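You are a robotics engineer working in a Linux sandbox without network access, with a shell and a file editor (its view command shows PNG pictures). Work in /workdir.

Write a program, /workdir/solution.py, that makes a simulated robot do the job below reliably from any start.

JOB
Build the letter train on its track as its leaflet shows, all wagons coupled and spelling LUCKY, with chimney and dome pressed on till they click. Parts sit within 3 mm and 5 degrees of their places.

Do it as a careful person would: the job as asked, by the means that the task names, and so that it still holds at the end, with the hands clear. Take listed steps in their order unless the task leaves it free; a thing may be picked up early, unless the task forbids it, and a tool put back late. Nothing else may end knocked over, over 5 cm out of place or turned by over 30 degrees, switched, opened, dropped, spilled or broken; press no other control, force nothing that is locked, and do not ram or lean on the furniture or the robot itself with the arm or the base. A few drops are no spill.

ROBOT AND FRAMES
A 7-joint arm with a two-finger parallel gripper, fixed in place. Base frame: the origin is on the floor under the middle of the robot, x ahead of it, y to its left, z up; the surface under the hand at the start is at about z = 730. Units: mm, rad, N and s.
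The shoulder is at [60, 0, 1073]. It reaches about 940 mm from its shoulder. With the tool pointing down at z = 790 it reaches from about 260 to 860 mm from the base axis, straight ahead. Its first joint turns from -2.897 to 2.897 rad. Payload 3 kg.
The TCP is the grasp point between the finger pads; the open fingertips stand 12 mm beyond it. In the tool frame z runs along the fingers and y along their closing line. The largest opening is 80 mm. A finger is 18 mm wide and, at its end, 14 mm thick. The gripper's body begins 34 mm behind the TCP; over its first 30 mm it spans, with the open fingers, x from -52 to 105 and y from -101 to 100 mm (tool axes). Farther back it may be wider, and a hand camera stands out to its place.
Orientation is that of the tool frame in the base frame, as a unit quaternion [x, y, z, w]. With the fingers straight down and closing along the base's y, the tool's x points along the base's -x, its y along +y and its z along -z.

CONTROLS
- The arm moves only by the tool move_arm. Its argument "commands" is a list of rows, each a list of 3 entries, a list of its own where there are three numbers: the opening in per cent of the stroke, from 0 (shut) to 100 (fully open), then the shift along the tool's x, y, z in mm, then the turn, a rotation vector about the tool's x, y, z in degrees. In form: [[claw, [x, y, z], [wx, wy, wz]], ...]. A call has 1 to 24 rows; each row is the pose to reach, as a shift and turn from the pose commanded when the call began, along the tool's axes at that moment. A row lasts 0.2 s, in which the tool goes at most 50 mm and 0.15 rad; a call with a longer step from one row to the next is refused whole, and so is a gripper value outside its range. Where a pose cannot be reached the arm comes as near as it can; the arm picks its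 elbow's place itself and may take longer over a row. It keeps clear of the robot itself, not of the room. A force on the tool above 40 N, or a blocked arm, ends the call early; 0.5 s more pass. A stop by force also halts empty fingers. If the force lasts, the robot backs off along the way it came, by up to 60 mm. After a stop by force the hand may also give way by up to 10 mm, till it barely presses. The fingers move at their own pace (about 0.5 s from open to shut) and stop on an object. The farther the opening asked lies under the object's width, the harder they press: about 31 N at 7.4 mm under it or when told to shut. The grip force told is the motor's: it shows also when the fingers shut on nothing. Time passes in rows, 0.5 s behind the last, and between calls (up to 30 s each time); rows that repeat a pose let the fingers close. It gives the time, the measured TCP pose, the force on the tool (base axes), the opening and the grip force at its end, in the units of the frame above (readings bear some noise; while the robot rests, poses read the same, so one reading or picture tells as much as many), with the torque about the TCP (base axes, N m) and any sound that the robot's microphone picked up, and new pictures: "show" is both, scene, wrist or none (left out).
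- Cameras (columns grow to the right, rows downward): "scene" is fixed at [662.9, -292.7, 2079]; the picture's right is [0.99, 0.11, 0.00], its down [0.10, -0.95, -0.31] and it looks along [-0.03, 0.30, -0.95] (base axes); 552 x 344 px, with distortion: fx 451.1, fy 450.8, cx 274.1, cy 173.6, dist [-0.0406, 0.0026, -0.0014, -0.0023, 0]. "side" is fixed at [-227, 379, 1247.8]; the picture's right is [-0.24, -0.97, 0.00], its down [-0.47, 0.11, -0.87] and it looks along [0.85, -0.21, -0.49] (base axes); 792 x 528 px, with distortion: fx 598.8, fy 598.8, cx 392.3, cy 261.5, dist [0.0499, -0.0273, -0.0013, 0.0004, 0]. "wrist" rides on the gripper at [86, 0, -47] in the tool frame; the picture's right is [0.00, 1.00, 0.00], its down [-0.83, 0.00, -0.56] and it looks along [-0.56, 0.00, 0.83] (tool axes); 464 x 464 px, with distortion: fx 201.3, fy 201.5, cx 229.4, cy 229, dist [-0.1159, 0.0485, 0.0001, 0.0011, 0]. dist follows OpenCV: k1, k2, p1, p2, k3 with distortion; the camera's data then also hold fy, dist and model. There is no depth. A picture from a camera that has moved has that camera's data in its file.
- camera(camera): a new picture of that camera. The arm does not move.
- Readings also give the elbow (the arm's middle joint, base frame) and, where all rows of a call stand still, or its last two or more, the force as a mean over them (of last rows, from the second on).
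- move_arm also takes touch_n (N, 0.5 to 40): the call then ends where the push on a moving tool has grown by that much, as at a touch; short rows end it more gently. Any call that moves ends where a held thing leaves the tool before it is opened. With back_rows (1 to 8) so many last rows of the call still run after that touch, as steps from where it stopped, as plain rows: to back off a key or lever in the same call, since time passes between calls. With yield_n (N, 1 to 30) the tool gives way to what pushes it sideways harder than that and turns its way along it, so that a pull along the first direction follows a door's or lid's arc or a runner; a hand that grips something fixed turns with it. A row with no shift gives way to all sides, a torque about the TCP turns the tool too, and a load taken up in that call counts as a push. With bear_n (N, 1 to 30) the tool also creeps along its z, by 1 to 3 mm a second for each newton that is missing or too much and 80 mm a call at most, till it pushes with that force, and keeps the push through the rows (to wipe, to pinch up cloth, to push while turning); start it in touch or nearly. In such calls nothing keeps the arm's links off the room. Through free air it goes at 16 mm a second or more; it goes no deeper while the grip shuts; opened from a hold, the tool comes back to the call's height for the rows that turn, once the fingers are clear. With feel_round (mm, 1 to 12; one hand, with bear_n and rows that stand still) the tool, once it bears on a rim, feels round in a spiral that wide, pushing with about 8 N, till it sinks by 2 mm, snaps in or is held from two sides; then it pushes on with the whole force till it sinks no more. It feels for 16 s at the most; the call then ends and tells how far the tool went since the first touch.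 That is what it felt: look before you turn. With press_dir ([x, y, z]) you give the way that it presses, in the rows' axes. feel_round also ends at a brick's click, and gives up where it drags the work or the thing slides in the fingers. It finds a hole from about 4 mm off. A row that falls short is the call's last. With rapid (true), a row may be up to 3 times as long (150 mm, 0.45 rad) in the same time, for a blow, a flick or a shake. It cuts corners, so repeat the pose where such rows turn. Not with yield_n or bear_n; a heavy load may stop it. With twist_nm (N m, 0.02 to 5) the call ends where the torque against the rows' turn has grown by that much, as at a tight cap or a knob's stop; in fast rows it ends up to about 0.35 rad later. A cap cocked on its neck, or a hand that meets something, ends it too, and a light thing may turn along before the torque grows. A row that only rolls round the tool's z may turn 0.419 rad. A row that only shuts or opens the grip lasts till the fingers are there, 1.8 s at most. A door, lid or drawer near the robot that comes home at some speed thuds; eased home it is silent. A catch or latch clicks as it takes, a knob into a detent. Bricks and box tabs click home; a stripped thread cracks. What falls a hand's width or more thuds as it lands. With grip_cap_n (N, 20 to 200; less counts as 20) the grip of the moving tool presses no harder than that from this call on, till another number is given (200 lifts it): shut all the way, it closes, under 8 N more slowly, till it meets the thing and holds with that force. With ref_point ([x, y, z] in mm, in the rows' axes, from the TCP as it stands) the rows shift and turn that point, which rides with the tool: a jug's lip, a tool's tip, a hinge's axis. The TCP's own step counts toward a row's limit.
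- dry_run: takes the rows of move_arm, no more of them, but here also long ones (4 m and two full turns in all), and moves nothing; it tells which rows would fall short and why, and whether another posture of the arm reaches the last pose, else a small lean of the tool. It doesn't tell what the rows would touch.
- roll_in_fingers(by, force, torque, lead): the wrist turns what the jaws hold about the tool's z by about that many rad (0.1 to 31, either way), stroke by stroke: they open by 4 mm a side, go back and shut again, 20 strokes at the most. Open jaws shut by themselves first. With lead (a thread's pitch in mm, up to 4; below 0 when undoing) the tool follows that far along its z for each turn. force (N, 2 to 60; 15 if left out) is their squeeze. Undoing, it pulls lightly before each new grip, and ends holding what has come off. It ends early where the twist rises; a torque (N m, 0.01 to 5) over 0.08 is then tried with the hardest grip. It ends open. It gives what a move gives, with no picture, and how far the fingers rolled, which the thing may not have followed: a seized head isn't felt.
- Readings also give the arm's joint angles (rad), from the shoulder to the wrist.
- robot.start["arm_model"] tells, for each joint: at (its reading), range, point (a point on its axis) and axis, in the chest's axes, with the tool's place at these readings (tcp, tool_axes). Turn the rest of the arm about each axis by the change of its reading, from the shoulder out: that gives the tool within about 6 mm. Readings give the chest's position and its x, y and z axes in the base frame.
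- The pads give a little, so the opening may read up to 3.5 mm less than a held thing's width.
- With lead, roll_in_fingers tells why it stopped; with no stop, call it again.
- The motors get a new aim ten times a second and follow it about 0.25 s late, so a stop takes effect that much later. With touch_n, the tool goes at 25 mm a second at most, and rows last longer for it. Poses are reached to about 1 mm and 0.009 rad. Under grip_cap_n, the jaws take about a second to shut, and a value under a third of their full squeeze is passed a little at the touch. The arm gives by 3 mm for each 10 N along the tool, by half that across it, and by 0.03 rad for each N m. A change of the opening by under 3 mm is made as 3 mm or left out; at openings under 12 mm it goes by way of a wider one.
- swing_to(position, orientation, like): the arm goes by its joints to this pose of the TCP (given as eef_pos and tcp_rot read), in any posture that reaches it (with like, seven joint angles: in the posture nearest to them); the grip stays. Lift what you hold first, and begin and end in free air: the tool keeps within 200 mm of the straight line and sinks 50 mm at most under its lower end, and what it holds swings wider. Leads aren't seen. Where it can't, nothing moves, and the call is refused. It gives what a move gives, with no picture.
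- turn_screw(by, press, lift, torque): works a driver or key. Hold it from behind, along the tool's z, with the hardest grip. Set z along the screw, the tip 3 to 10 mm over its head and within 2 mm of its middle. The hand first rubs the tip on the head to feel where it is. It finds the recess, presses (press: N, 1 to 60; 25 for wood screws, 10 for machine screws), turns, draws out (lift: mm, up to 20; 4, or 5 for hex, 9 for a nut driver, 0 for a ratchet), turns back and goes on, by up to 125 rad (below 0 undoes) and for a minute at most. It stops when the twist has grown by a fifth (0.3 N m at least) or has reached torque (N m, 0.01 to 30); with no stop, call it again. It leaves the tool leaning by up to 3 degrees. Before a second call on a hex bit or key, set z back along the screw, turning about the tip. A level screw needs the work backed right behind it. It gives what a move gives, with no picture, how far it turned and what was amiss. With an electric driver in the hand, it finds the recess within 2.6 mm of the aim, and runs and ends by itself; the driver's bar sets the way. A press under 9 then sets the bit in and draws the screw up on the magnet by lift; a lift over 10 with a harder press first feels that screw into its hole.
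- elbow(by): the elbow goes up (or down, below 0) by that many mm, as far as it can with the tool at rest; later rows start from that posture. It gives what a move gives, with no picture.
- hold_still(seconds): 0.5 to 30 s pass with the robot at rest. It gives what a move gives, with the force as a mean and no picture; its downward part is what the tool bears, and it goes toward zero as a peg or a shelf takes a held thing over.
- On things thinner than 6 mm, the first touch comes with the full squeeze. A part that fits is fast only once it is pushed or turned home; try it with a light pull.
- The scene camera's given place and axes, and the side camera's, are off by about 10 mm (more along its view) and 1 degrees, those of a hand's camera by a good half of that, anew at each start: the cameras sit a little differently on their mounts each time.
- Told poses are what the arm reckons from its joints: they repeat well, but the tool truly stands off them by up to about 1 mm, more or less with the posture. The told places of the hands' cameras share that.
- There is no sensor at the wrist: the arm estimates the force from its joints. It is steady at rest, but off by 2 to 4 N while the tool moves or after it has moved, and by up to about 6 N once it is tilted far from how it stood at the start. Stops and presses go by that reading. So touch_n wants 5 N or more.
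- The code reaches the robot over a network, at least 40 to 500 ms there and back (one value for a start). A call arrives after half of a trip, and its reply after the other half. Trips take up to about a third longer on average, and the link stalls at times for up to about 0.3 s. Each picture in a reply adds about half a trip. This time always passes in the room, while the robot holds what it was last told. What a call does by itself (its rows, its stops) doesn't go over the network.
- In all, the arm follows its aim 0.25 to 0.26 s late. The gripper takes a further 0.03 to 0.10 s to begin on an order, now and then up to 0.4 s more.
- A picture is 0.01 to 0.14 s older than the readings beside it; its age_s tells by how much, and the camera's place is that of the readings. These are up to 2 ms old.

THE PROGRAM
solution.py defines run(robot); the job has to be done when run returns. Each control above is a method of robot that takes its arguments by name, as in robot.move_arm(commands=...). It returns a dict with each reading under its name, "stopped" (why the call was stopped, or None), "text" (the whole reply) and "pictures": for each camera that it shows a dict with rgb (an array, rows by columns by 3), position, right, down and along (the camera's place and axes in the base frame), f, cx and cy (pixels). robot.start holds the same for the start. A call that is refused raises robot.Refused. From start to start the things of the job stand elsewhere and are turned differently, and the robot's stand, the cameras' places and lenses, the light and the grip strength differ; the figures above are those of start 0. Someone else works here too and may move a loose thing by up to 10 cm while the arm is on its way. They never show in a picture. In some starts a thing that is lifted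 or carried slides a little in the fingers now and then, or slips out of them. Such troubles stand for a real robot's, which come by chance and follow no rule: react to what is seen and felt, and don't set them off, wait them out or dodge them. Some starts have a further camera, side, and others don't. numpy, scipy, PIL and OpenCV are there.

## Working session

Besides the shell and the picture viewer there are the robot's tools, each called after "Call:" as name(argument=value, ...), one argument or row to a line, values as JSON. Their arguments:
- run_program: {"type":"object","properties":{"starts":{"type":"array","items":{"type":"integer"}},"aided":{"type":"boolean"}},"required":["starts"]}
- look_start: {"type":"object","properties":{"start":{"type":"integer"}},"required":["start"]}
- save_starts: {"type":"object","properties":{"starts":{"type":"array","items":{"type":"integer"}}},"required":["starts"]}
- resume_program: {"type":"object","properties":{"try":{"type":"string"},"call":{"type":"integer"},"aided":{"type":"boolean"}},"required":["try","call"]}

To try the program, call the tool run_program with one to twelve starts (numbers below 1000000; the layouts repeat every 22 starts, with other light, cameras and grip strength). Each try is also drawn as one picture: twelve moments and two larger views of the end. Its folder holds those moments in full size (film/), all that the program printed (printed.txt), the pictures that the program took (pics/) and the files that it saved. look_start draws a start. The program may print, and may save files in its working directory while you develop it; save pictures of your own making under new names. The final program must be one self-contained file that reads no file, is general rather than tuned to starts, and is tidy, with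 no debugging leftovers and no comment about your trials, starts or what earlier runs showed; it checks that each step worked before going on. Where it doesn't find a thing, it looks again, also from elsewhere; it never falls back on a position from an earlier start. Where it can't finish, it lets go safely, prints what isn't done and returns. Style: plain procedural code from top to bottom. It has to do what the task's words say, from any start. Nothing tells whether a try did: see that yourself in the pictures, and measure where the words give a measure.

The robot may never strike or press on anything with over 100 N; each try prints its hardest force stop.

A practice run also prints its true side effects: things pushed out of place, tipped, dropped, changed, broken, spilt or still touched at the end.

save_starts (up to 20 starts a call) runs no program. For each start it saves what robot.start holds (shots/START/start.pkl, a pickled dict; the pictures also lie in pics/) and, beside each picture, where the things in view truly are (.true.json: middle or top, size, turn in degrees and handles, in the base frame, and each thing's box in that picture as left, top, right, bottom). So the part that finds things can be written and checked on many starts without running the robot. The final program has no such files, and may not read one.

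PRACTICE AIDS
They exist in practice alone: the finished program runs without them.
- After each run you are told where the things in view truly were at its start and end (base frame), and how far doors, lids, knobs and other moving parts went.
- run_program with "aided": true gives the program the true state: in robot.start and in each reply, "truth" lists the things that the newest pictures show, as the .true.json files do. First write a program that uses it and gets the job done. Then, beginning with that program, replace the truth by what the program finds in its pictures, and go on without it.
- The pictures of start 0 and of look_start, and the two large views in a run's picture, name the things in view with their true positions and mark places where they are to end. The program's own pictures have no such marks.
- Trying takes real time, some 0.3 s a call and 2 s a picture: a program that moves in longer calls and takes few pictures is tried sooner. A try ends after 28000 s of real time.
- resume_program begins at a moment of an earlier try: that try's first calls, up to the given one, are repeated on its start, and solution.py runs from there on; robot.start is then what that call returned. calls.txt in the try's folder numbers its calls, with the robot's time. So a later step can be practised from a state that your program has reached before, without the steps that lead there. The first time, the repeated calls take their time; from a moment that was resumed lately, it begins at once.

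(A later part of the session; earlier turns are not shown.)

View /tmp/a.png

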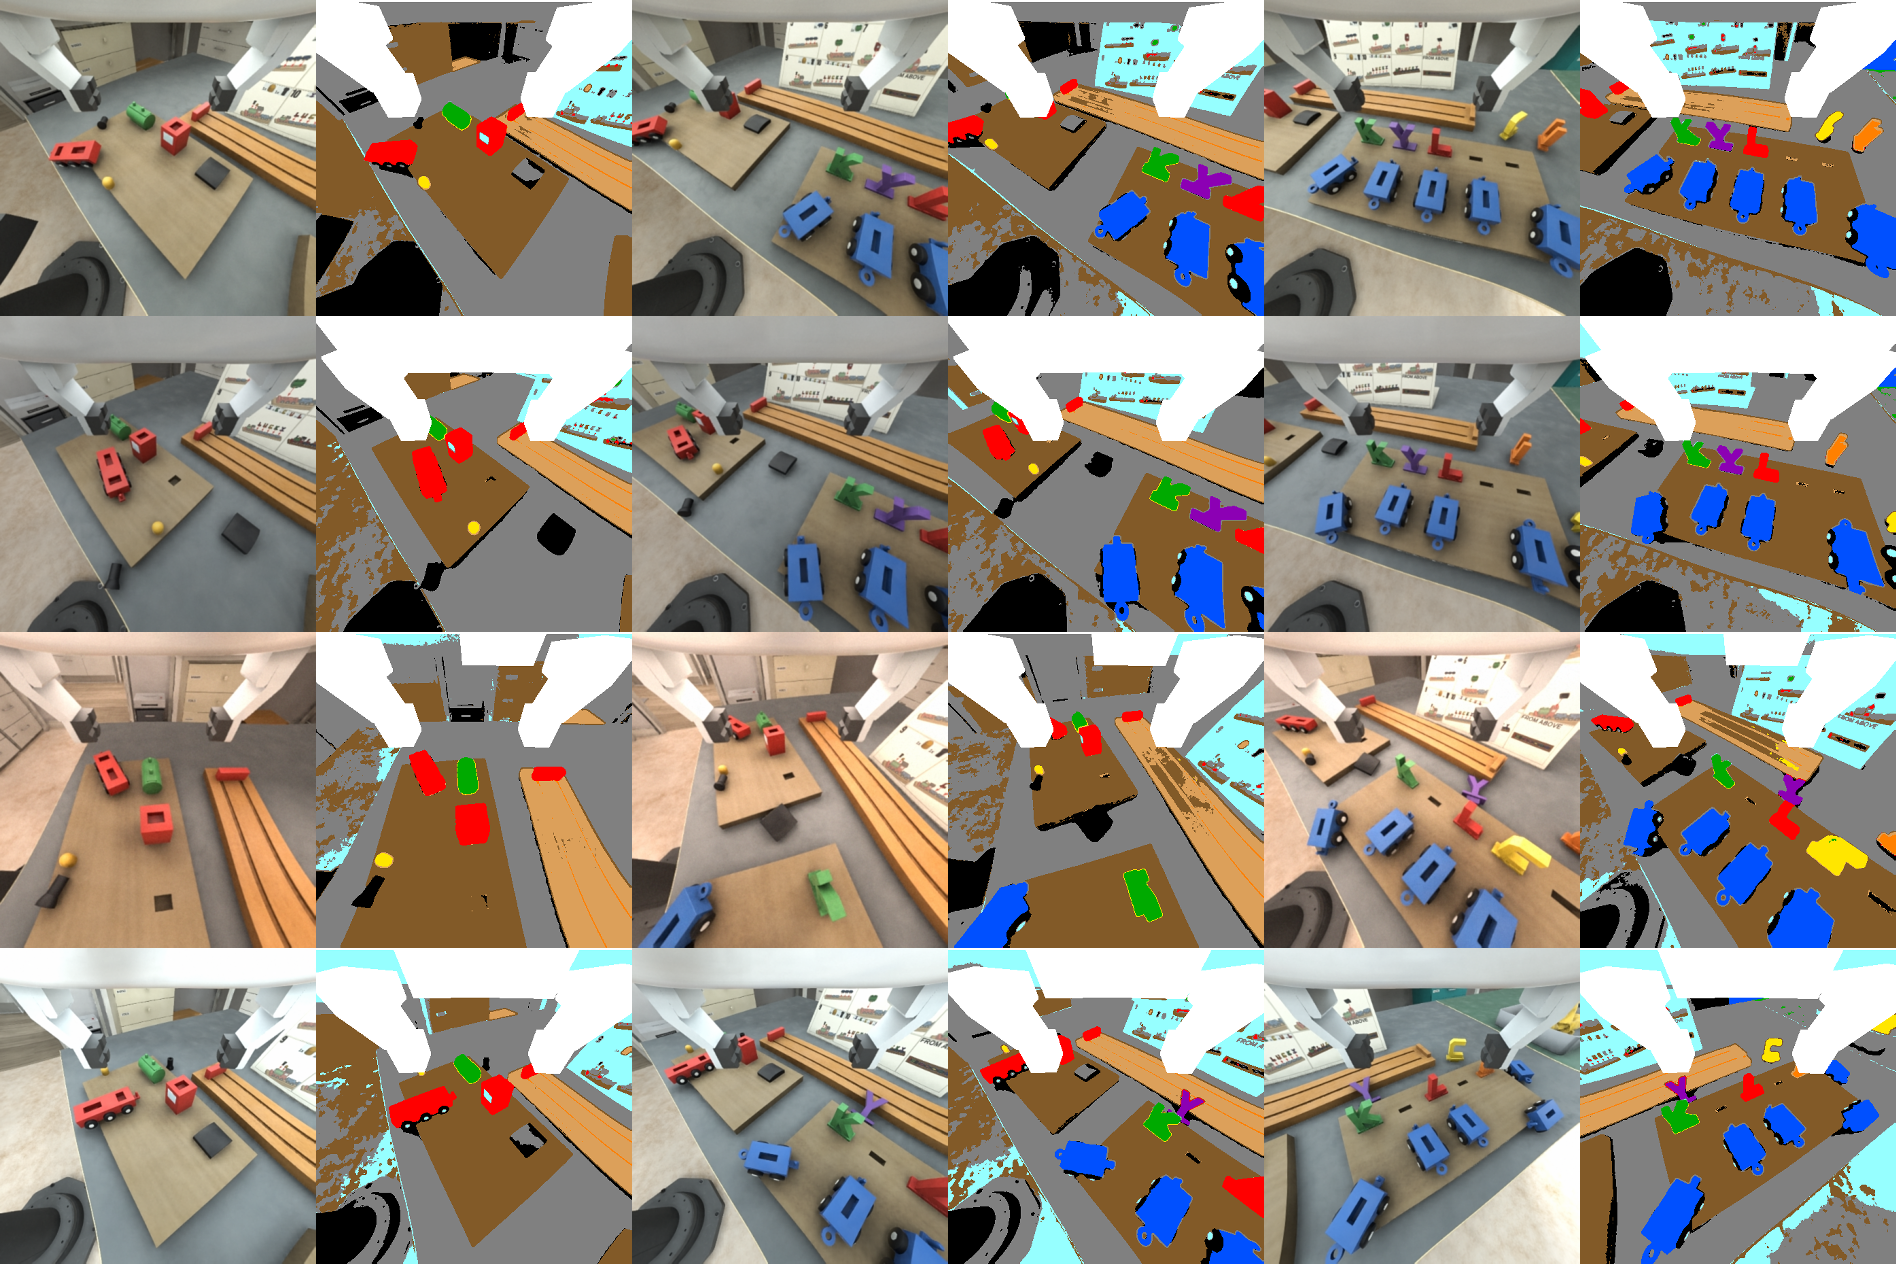

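```bash
cd /workdir && ls -la . src dev && wc -l src/*
```

```text
.:
total 64
drwxr-xr-x  8 agent agent  4096 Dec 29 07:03 .
drwxr-xr-x 22 root  root   4096 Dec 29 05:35 ..
drwxr-xr-x  2 agent agent  4096 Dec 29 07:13 dev
drwxr-xr-x  2 agent agent  4096 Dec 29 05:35 pics
drwxr-xr-x 25 agent agent  4096 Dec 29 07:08 runs
drwxr-xr-x 24 agent agent  4096 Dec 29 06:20 shots
-rw-r--r--  1 agent agent 27123 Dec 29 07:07 solution.py
drwxr-xr-x  2 agent agent  4096 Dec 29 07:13 src
drwxr-xr-x  3 agent agent  4096 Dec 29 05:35 start0

dev:
total 120
drwxr-xr-x 2 agent agent 4096 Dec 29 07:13 .
drwxr-xr-x 8 agent agent 4096 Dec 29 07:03 ..
-rw-r--r-- 1 agent agent 2105 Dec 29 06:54 R1.pkl
-rw-r--r-- 1 agent agent 1646 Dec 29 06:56 R2.pkl
-rw-r--r-- 1 agent agent  380 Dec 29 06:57 R3.pkl
-rw-r--r-- 1 agent agent 2009 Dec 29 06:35 base.py
-rw-r--r-- 1 agent agent 1867 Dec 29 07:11 c1.py
-rw-r--r-- 1 agent agent 1716 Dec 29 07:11 common.py
-rw-r--r-- 1 agent agent  839 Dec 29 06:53 d1.py
-rw-r--r-- 1 agent agent 1200 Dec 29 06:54 d2.py
-rw-r--r-- 1 agent agent 1126 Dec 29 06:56 d3.py
-rw-r--r-- 1 agent agent  865 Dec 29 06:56 d4.py
-rw-r--r-- 1 agent agent  686 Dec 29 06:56 d5.py
-rw-r--r-- 1 agent agent 1101 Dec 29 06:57 d6.py
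-rw-r--r-- 1 agent agent  780 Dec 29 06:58 d7.py
-rw-r--r-- 1 agent agent 1482 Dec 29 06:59 d8.py
-rw-r--r-- 1 agent agent 1051 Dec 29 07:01 d9.py
-rw-r--r-- 1 agent agent 8262 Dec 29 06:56 dimfit.py
-rw-r--r-- 1 agent agent 2054 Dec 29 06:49 explore2.py
-rw-r--r-- 1 agent agent  735 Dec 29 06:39 explore_views.py
-rw-r--r-- 1 agent agent 8375 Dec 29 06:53 geo.py
-rw-r--r-- 1 agent agent  760 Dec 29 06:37 mont.py
-rw-r--r-- 1 agent agent  452 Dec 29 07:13 p1.py
-rw-r--r-- 1 agent agent 5484 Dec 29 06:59 pmodels.py
-rw-r--r-- 1 agent agent 2282 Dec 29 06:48 siftcal.py

src:
total 76
drwxr-xr-x 2 agent agent  4096 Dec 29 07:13 .
drwxr-xr-x 8 agent agent  4096 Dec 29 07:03 ..
-rw-r--r-- 1 agent agent  2699 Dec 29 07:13 a_head.py
-rw-r--r-- 1 agent agent 13096 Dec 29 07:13 b_models.py
-rw-r--r-- 1 agent agent  1798 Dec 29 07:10 c1_camera.py
-rw-r--r-- 1 agent agent  5525 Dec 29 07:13 c2_colour.py
-rw-r--r-- 1 agent agent  5251 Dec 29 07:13 c3_edges.py
-rw-r--r-- 1 agent agent  8511 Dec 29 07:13 c4_find.py
-rw-r--r-- 1 agent agent  9275 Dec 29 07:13 d_arm.py
-rw-r--r-- 1 agent agent  1752 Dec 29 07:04 e_look.py
   87 src/a_head.py
  235 src/b_models.py
   38 src/c1_camera.py
  112 src/c2_colour.py
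   93 src/c3_edges.py
  161 src/c4_find.py
  190 src/d_arm.py
   34 src/e_look.py
  950 total
```

```bash
cd /workdir && cat src/a_head.py src/b_models.py
```

```text
"""Builds the letter train on its track.

Every thing on the table is found by fitting a solid model to the hand camera's
pictures. Each part is then gripped, seated and checked, in the leaflet's order.
Lengths are in mm, and poses are 4 x 4 matrices in the base frame.
"""
from types import SimpleNamespace as Bag

import cv2
import numpy as np
from scipy import ndimage
from scipy.spatial.transform import Rotation

X, Y, Z = np.eye(3)
TABLE = 730.0
BOARD_TOP = 17.0
DECK = 21.5
PAINTS = "table board wood pale black red orange yellow green blue purple".split()
GREY, BOARD, WOOD, PALE, BLACK, RED, ORANGE, YELLOW, GREEN, BLUE, PURPLE, UNKNOWN = range(12)


# ---------------------------------------------------------------- frames

def unit(v):
    v = np.asarray(v, float)
    return v / np.maximum(np.linalg.norm(v, axis=-1, keepdims=True), 1e-12)


def length(v):
    return np.linalg.norm(v, axis=-1)


def frame(position=(0, 0, 0), rotation=np.eye(3)):
    """One pose, or a stack of poses where the arguments are stacks."""
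    position, rotation = np.asarray(position, float), np.asarray(rotation, float)
    pose = np.zeros(np.broadcast_shapes(position.shape[:-1], rotation.shape[:-2]) + (4, 4))
    pose[..., :3, :3], pose[..., :3, 3], pose[..., 3, 3] = rotation, position, 1
    return pose


def rotation_of(vector):
    vector = np.array(vector, float)
    return Rotation.from_rotvec(vector.reshape(-1, 3)).as_matrix().reshape(vector.shape + (3,))


def vector_of(rotation):
    vectors = Rotation.from_matrix(np.array(rotation).reshape(-1, 3, 3)).as_rotvec()
    return vectors.reshape(rotation.shape[:-1])


def turn(axis, degrees):
    return rotation_of(np.radians(degrees)[..., None] * unit(axis))


def twist(step):
    return frame(step[..., :3], rotation_of(step[..., 3:]))


def untwist(pose):
    return np.concatenate([pose[..., :3, 3], vector_of(pose[..., :3, :3])], -1)


def inverse(pose):
    back = np.swapaxes(pose[..., :3, :3], -1, -2)
    return frame(-(back @ pose[..., :3, 3:])[..., 0], back)


def apply(pose, points):
    points = np.asarray(points, float)
    moved = np.atleast_2d(points) @ np.swapaxes(pose[..., :3, :3], -1, -2) + pose[..., None, :3, 3]
    return moved[..., 0, :] if points.ndim == 1 else moved


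def shifted(pose, by):
    return frame(pose[..., :3, 3] + by, pose[..., :3, :3])


def gap(a, b):
    """Distance and angle in degrees between poses."""
    trace = (a[..., :3, :3] * b[..., :3, :3]).sum((-1, -2))
    return length(a[..., :3, 3] - b[..., :3, 3]), np.degrees(np.arccos(np.clip((trace - 1) / 2, -1, 1)))


def grid(*ranges):
    return np.stack(np.meshgrid(*ranges, indexing="ij"), -1).reshape(-1, len(ranges)).astype(float)


# ---------------------------------------------------------------- solid models

SCATTER = (.5 + np.arange(360)[:, None] * (.7548776662, .5698402910)) % 1
DIRECTIONS = np.array([(np.sqrt(1 - z * z) * np.cos(2.39996 * i), np.sqrt(1 - z * z) * np.sin(2.39996 * i), z)
                       for i, z in enumerate(np.linspace(-.996, .996, 260))])


def loft(rings, paint=None):
    """The convex solid through a series of outlines."""
    rings = np.array(rings, float)
    levels, count = rings.shape[:2]
    following = np.roll(rings, -1, 1)
    walls = unit(np.cross(following[1:] - rings[:-1], rings[1:] - following[:-1]))
    caps = unit(np.cross(rings, following).sum(1)[[0, -1]])
    normals = np.vstack([caps[:1], walls.reshape(-1, 3), caps[1:]])
    anchors = np.vstack([rings[0, :1], rings[:-1].reshape(-1, 3), rings[-1, :1]])
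    normals *= np.sign(((anchors - rings.mean((0, 1))) * normals).sum(1))[:, None]
    walls = normals[1:-1].reshape(levels - 1, count, 3)
    bands = np.concatenate([np.tile(normals[0], (1, count, 1)), walls, np.tile(normals[-1], (1, count, 1))])
    around = np.stack([rings, following, bands[:-1], bands[1:]], 2).reshape(-1, 4, 3)
    along = np.stack([rings[:-1], rings[1:], walls, np.roll(walls, 1, 1)], 2).reshape(-1, 4, 3)
    return Bag(corners=rings.reshape(-1, 3), planes=np.c_[normals, -(normals * anchors).sum(1)],
               edges=np.vstack([around, along]), paint=paint, flat=False)


def rect(x0, x1, y0, y1, z):
    return [(x0, y0, z), (x1, y0, z), (x1, y1, z), (x0, y1, z)]


def box(x0, x1, y0, y1, z0, z1, paint=None):
    return loft([rect(x0, x1, y0, y1, z0), rect(x0, x1, y0, y1, z1)], paint)


def circle(centre, axis, radius, count=12):
    angle = 2 * np.pi * np.arange(count)[:, None] / count
    spokes = np.cos(angle) * np.roll(axis, 1) + np.sin(angle) * np.roll(axis, 2)
    return np.array(centre) + radius * (1 + 3.3 / count ** 2) * spokes


def lathe(centre, axis, profile, paint=None, count=20):
    return loft([circle(centre + height * axis, axis, radius, count) for height, radius in profile], paint)


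def patch(outline, normal, paint):
    """A mark on a face: a window, a hub, or the mouth of a hole."""
    outline = np.array(outline, float)
    solid = loft([outline - .02 * normal, outline + .02 * normal], paint)
    normals = np.tile(normal, (len(outline), 1))
    solid.edges, solid.flat = np.stack([outline, np.roll(outline, -1, 0), normals, normals], 1), True
    return solid


def tenon(x, y, depth):
    return loft([rect(1.5 - x, x - 1.5, 1.5 - y, y - 1.5, -depth), rect(-x, x, -y, y, 2.4 - depth),
                 rect(-x, x, -y, y, 0)])


def peg(x, radius, foot, top):
    return lathe((x, 0, 0), Z, [(foot, radius), (top - 1, radius), (top, radius - .8)], count=16)


def depth_outside(model, points):
    """About how far each point lies outside the model; negative within it."""
    beyond = points @ model.planes[:, :3].T + model.planes[:, 3]
    return np.maximum.reduceat(beyond, model.starts, axis=-1).min(-1)


def cast(model, origins, rays):
    """How far along each ray the model begins (inf at a miss), and at which of its planes."""
    normals = model.planes[:, :3].astype(np.float32)
    beyond = np.atleast_2d(origins).astype(np.float32) @ normals.T + model.planes[:, 3].astype(np.float32)
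    rate = np.atleast_2d(rays).astype(np.float32) @ normals.T
    rate[np.abs(rate) < 1e-6] = 1e-6
    crossing = -beyond / rate
    entries = np.where(rate < 0, crossing, -1e9)
    enter = np.maximum.reduceat(entries, model.starts, axis=1)
    leave = np.minimum.reduceat(np.where(rate > 0, crossing, 1e9), model.starts, axis=1)
    depth = np.where((enter < leave) & (leave > 0), enter, np.inf).min(1)
    return depth, (entries == depth[:, None]).argmax(1)


def sample_skin(model, spacing):
    """Evenly spread points on the model, with their normals, paints and areas."""
    found = []
    for axis in range(3):
        counts = np.ceil((model.high - model.low) / spacing).astype(int)
        counts[axis] = 1
        cells = (model.high - model.low) / counts
        origins = model.low + (grid(*map(np.arange, counts)) + .5) * cells
        for way in (np.eye(3)[axis], -np.eye(3)[axis]):
            depth, plane = cast(model, origins - 600 * way, way)
            normals = model.planes[plane, :3]
            keep = np.isfinite(depth) & (np.abs(normals).argmax(1) == axis)
            found.append(((origins[keep] + (depth[keep, None] - 600) * way), normals[keep],
                          model.paints[plane[keep]], cells.prod() / cells[axis] / np.abs(normals[keep, axis])))
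    return Bag(**dict(zip(("points", "normals", "paints", "areas"), map(np.concatenate, zip(*found)))))


def sample_edges(model, solids, spacing):
    """Points on the edges that can show in a picture, with the normals on either side."""
    edges = np.vstack([solid.edges for solid in solids])
    flat = np.concatenate([[solid.flat] * len(solid.edges) for solid in solids])
    span = length(edges[:, 1] - edges[:, 0])
    counts = np.maximum(np.round(span / spacing), 1).astype(int)
    which = np.repeat(np.arange(len(edges)), counts)
    part = np.concatenate([(np.arange(count) + .5) / count for count in counts])[:, None]
    start, end, left, right = edges[which].transpose(1, 0, 2)
    points, tangents = start + part * (end - start), unit(end - start)
    across = np.cross(tangents, left)
    buried = sum(depth_outside(model, points + .15 * (np.cos(a) * left + np.sin(a) * across)) < 0
                 for a in (np.arange(12) + .37) * np.pi / 6)
    sharp = (left * right).sum(1) < .87
    keep = np.where(flat[which], buried < 9, np.where(sharp, (buried != 6) & (buried < 11), buried <= 6))
    return Bag(points=points[keep], tangents=tangents[keep], left=left[keep], right=right[keep],
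               sharp=(sharp | flat[which])[keep], share=(span / counts)[which][keep])


def sample_aspects(model):
    """For each direction of DIRECTIONS: the area that the model shows, and points that fill it evenly."""
    areas, points, paints = [], [], []
    for way in DIRECTIONS:
        across = np.linalg.svd(way[None])[2][1:]
        outline = model.corners @ across.T
        low, size = outline.min(0), np.ptp(outline, axis=0)
        origins = (low + SCATTER * size) @ across + 600 * way
        depth, plane = cast(model, origins, -way)
        hits = np.flatnonzero(np.isfinite(depth))
        areas.append(size.prod() * len(hits) / len(SCATTER))
        hits = np.resize(hits, 128)
        points.append(origins[hits] - depth[hits, None] * way)
        paints.append(model.paints[plane[hits]])
    return Bag(areas=np.array(areas), points=np.array(points, np.float32), paints=np.array(paints))


def join(paint, solids):
    corners = np.vstack([solid.corners for solid in solids])
    paints = [PAINTS.index(solid.paint or paint) for solid in solids]
    low, high = corners.min(0), corners.max(0)
    return Bag(paint=PAINTS.index(paint), corners=corners, low=low, high=high, middle=(low + high) / 2,
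               radius=length(corners - (low + high) / 2).max(), planes=np.vstack([solid.planes for solid in solids]),
               starts=np.cumsum([0] + [len(solid.planes) for solid in solids[:-1]]),
               paints=np.repeat(paints, [len(solid.planes) for solid in solids]),
               hulls=[solid.corners for solid, paint in zip(solids, paints) if paint >= BLACK])


def assemble(paint, solids, spacing=2.0, twins=(0,), flat=False):
    """A model of several solids. twins are the turns about z that leave it the same.

    A flat thing stays level on the table, and is known by the table around it too.
    """
    model = join(paint, solids)
    model.flat, model.twins, model.round = flat, frame(rotation=turn(Z, np.array(twins))), len(twins) > 2
    model.edges = sample_edges(model, solids, spacing)
    model.skin = sample_skin(model, 1.8)
    model.probes = sample_skin(model, np.sqrt(model.skin.areas.sum() / 420))
    (x0, y0, _), (x1, y1, _) = model.low - 25, model.high + 25
    model.aspects = sample_aspects(join(paint, solids + [box(x0, x1, y0, y1, -1, 0, "table")] * flat))
    return model


def running_gear(half, axles):
    """Body, wheels and coupling pin of a vehicle; x points to the rear, and z = 0 is under the wheels."""
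    solids = [box(-half, half, -18, 18, 9, 27.7), box(half, half + 13.8, -5, 5, 9, 12.2), peg(half + 9, 2.5, 12.2, 22)]
    for x, side in grid(axles, (-1, 1)):
        solids.append(lathe((x, 0, 10.9), side * Y, [(18, 10.8), (22.1, 10.8), (22.7, 10.2)], "black"))
        solids.append(patch(circle((x, side * 22.7, 10.9), Y, 4), side * Y, "pale"))
    return solids


def letter(paint, outlines, twins=(0,)):
    """A letter on its foot plate; it reads from -y, and z = 0 is under the plate."""
    strokes = [loft([[(x, y, z) for x, z in outline] for y in (-6.87, 6.87)]) for outline in outlines]
    return assemble(paint, [box(-23, 23, -9, 9, 0, 4.5), tenon(12, 4, 10)] + strokes, twins=twins)


def make_models():
    def bar(x0, x1, z0, z1):
        return [(x0, z0), (x1, z0), (x1, z1), (x0, z1)]

    def mirrored(outlines):
        return outlines + [[(-x, z) for x, z in outline] for outline in outlines]

    def board(half, slots):
        mouths = [patch(rect(x - dx, x + dx, 51 - dy, 51 + dy, BOARD_TOP), Z, "black") for x, dx, dy in slots]
        return assemble("board", [box(-half, half, -95, 95, 0, BOARD_TOP)] + mouths, 5, flat=True)

    top, any_turn = 52.6, np.arange(0, 360, 15)
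    mouth = patch(circle((0, 0, 0), Z, 3.5), -Z, "black")
    arch = [(-23.9, 0)] + [(23.9 * y, 12.6 - 5.2 * y * y) for y in np.linspace(-1, 1, 11)] + [(23.9, 0)]
    crown = [(11.4 + 8 * np.sin(a), 8.5 * np.cos(a) ** .86) for a in np.radians([0, 20, 40, 60, 80])]
    return {
        "track": assemble("wood", [
            box(-271.8, 271.8, -45, 45, 1.8, DECK), box(-248.4, -235.3, -29.6, 29.6, DECK, 44.9, "red"),
            box(257, 268.5, -29.5, 29.5, DECK, 32.7), patch(rect(-235.3, 245.8, 17, 24, DECK), Z, "wood"),
            patch(rect(-235.3, 245.8, -24, -17, DECK), Z, "wood")], 4, flat=True),
        "engine board": board(160, [(-92, 15.3, 6.3), (10, 7.3, 10.3), (99, 7.3, 10.3)]),
        "letter board": board(190, [(x, 12.3, 4.3) for x in range(-140, 141, 70)]),
        "leaflet": assemble("pale", [loft([[(x, 0, 0), (x, 141, 263), (x, 143, 262), (x, 2.5, 0)]
                                           for x in (-212, 212)])], 6, flat=True),
        "chassis": assemble("red", running_gear(50.9, (-33, 0, 33)) + [
            patch(rect(-35.3, -4.7, -6.3, 6.3, 27.7), Z, "red"),
            patch(rect(23.7, 38.3, -10.3, 10.3, 27.7), Z, "red")]),
        "wagon": assemble("blue", running_gear(28, (-15, 15)) + [
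            lathe((-37, 0, 0), Z, [(14, 7.25), (19, 7.25)]), box(-32, -28, -4.1, 4.1, 14, 19),
            patch(circle((-37, 0, 19), Z, 3.2), Z, "blue"), patch(rect(-12.3, 12.3, -4.3, 4.3, 27.7), Z, "blue")]),
        "boiler": assemble("green", [
            lathe((0, 0, 19.9), X, [(-30, 17), (30, 17)], count=32), box(-27.75, 27.75, -10.65, 10.65, 0, 10),
            box(-27.75, 27.75, -8, 8, 28, 37.5), peg(-18.7, 3.2, 37.5, 46), peg(10.3, 3.2, 37.5, 46),
            lathe((0, 0, 19.9), X, [(-30, 14.5), (-31, 14.5), (-32.6, 8.3)], "pale", 24), tenon(15, 6, 10)]),
        "cab": assemble("red", [
            box(-17.85, 17.85, -18.85, 18.85, 0, 51.7), tenon(7, 10, 10),
            patch(rect(-7.3, 7.3, -10.3, 10.3, 51.7), Z, "red")] + [
            patch([(x, side * 18.85, z) for x, z in bar(-11.2, 11.2, 25.5, 44.3)], side * Y, "pale")
            for side in (-1, 1)], twins=(0, 180)),
        "roof": assemble("black", [loft([[(x, y, z) for y, z in arch] for x in (-20.9, 20.9)]), tenon(7, 10, 8)],
                         twins=(0, 180)),
        "chimney": assemble("black", [
            lathe((0, 0, 0), Z, [(0, 7.35), (19, 7.35)], count=24),
            lathe((0, 0, 0), Z, [(19, 7.35), (26.7, 10.3), (29, 10.3)], count=24), mouth], 1.5, any_turn),
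        "dome": assemble("yellow", [lathe((0, 0, 0), Z, [(0, 8.5)] + crown, count=24), mouth], 1.5, any_turn),
        "L": letter("red", [bar(-16.7, -5.1, 4.5, top), bar(-5.1, 18.9, 4.5, 15.3)]),
        "U": letter("orange", [[(-12, 4.5), (12, 4.5), (6, 15.6), (-6, 15.6)]] + mirrored([
            [(9.1, 18.7), (19.9, 12.7), (19.9, top), (9.1, top)],
            [(6, 15.6), (12, 4.5), (19.9, 12.7), (9.1, 18.7)]]), (0, 180)),
        "C": letter("yellow", [
            [(-11, 4.5), (19, 4.5), (19, 15.3), (-5, 15.3)], [(-11, 4.5), (-5, 15.3), (-8, 18.3), (-19, 12.5)],
            [(-19, 12.5), (-8, 18.3), (-8, 38.9), (-19, 44.6)], [(-19, 44.6), (-8, 38.9), (-5, 41.9), (-11, top)],
            [(-5, 41.9), (19, 41.9), (19, top), (-11, top)]]),
        "K": letter("green", [bar(-18.7, -8.1, 4.5, top), [(-10, 15.4), (19.7, top), (5.9, top), (-10, 31.5)],
                              [(7.7, 4.5), (22.7, 4.5), (-10, 37.8), (-10, 24.8)]]),
        "Y": letter("purple", [bar(-5.8, 5.8, 4.5, 24.8)] + mirrored([
            [(5.8, 24.8), (21.8, top), (9, top), (0, 35.2), (0, 24.8)]]), (0, 180)),
    }
```

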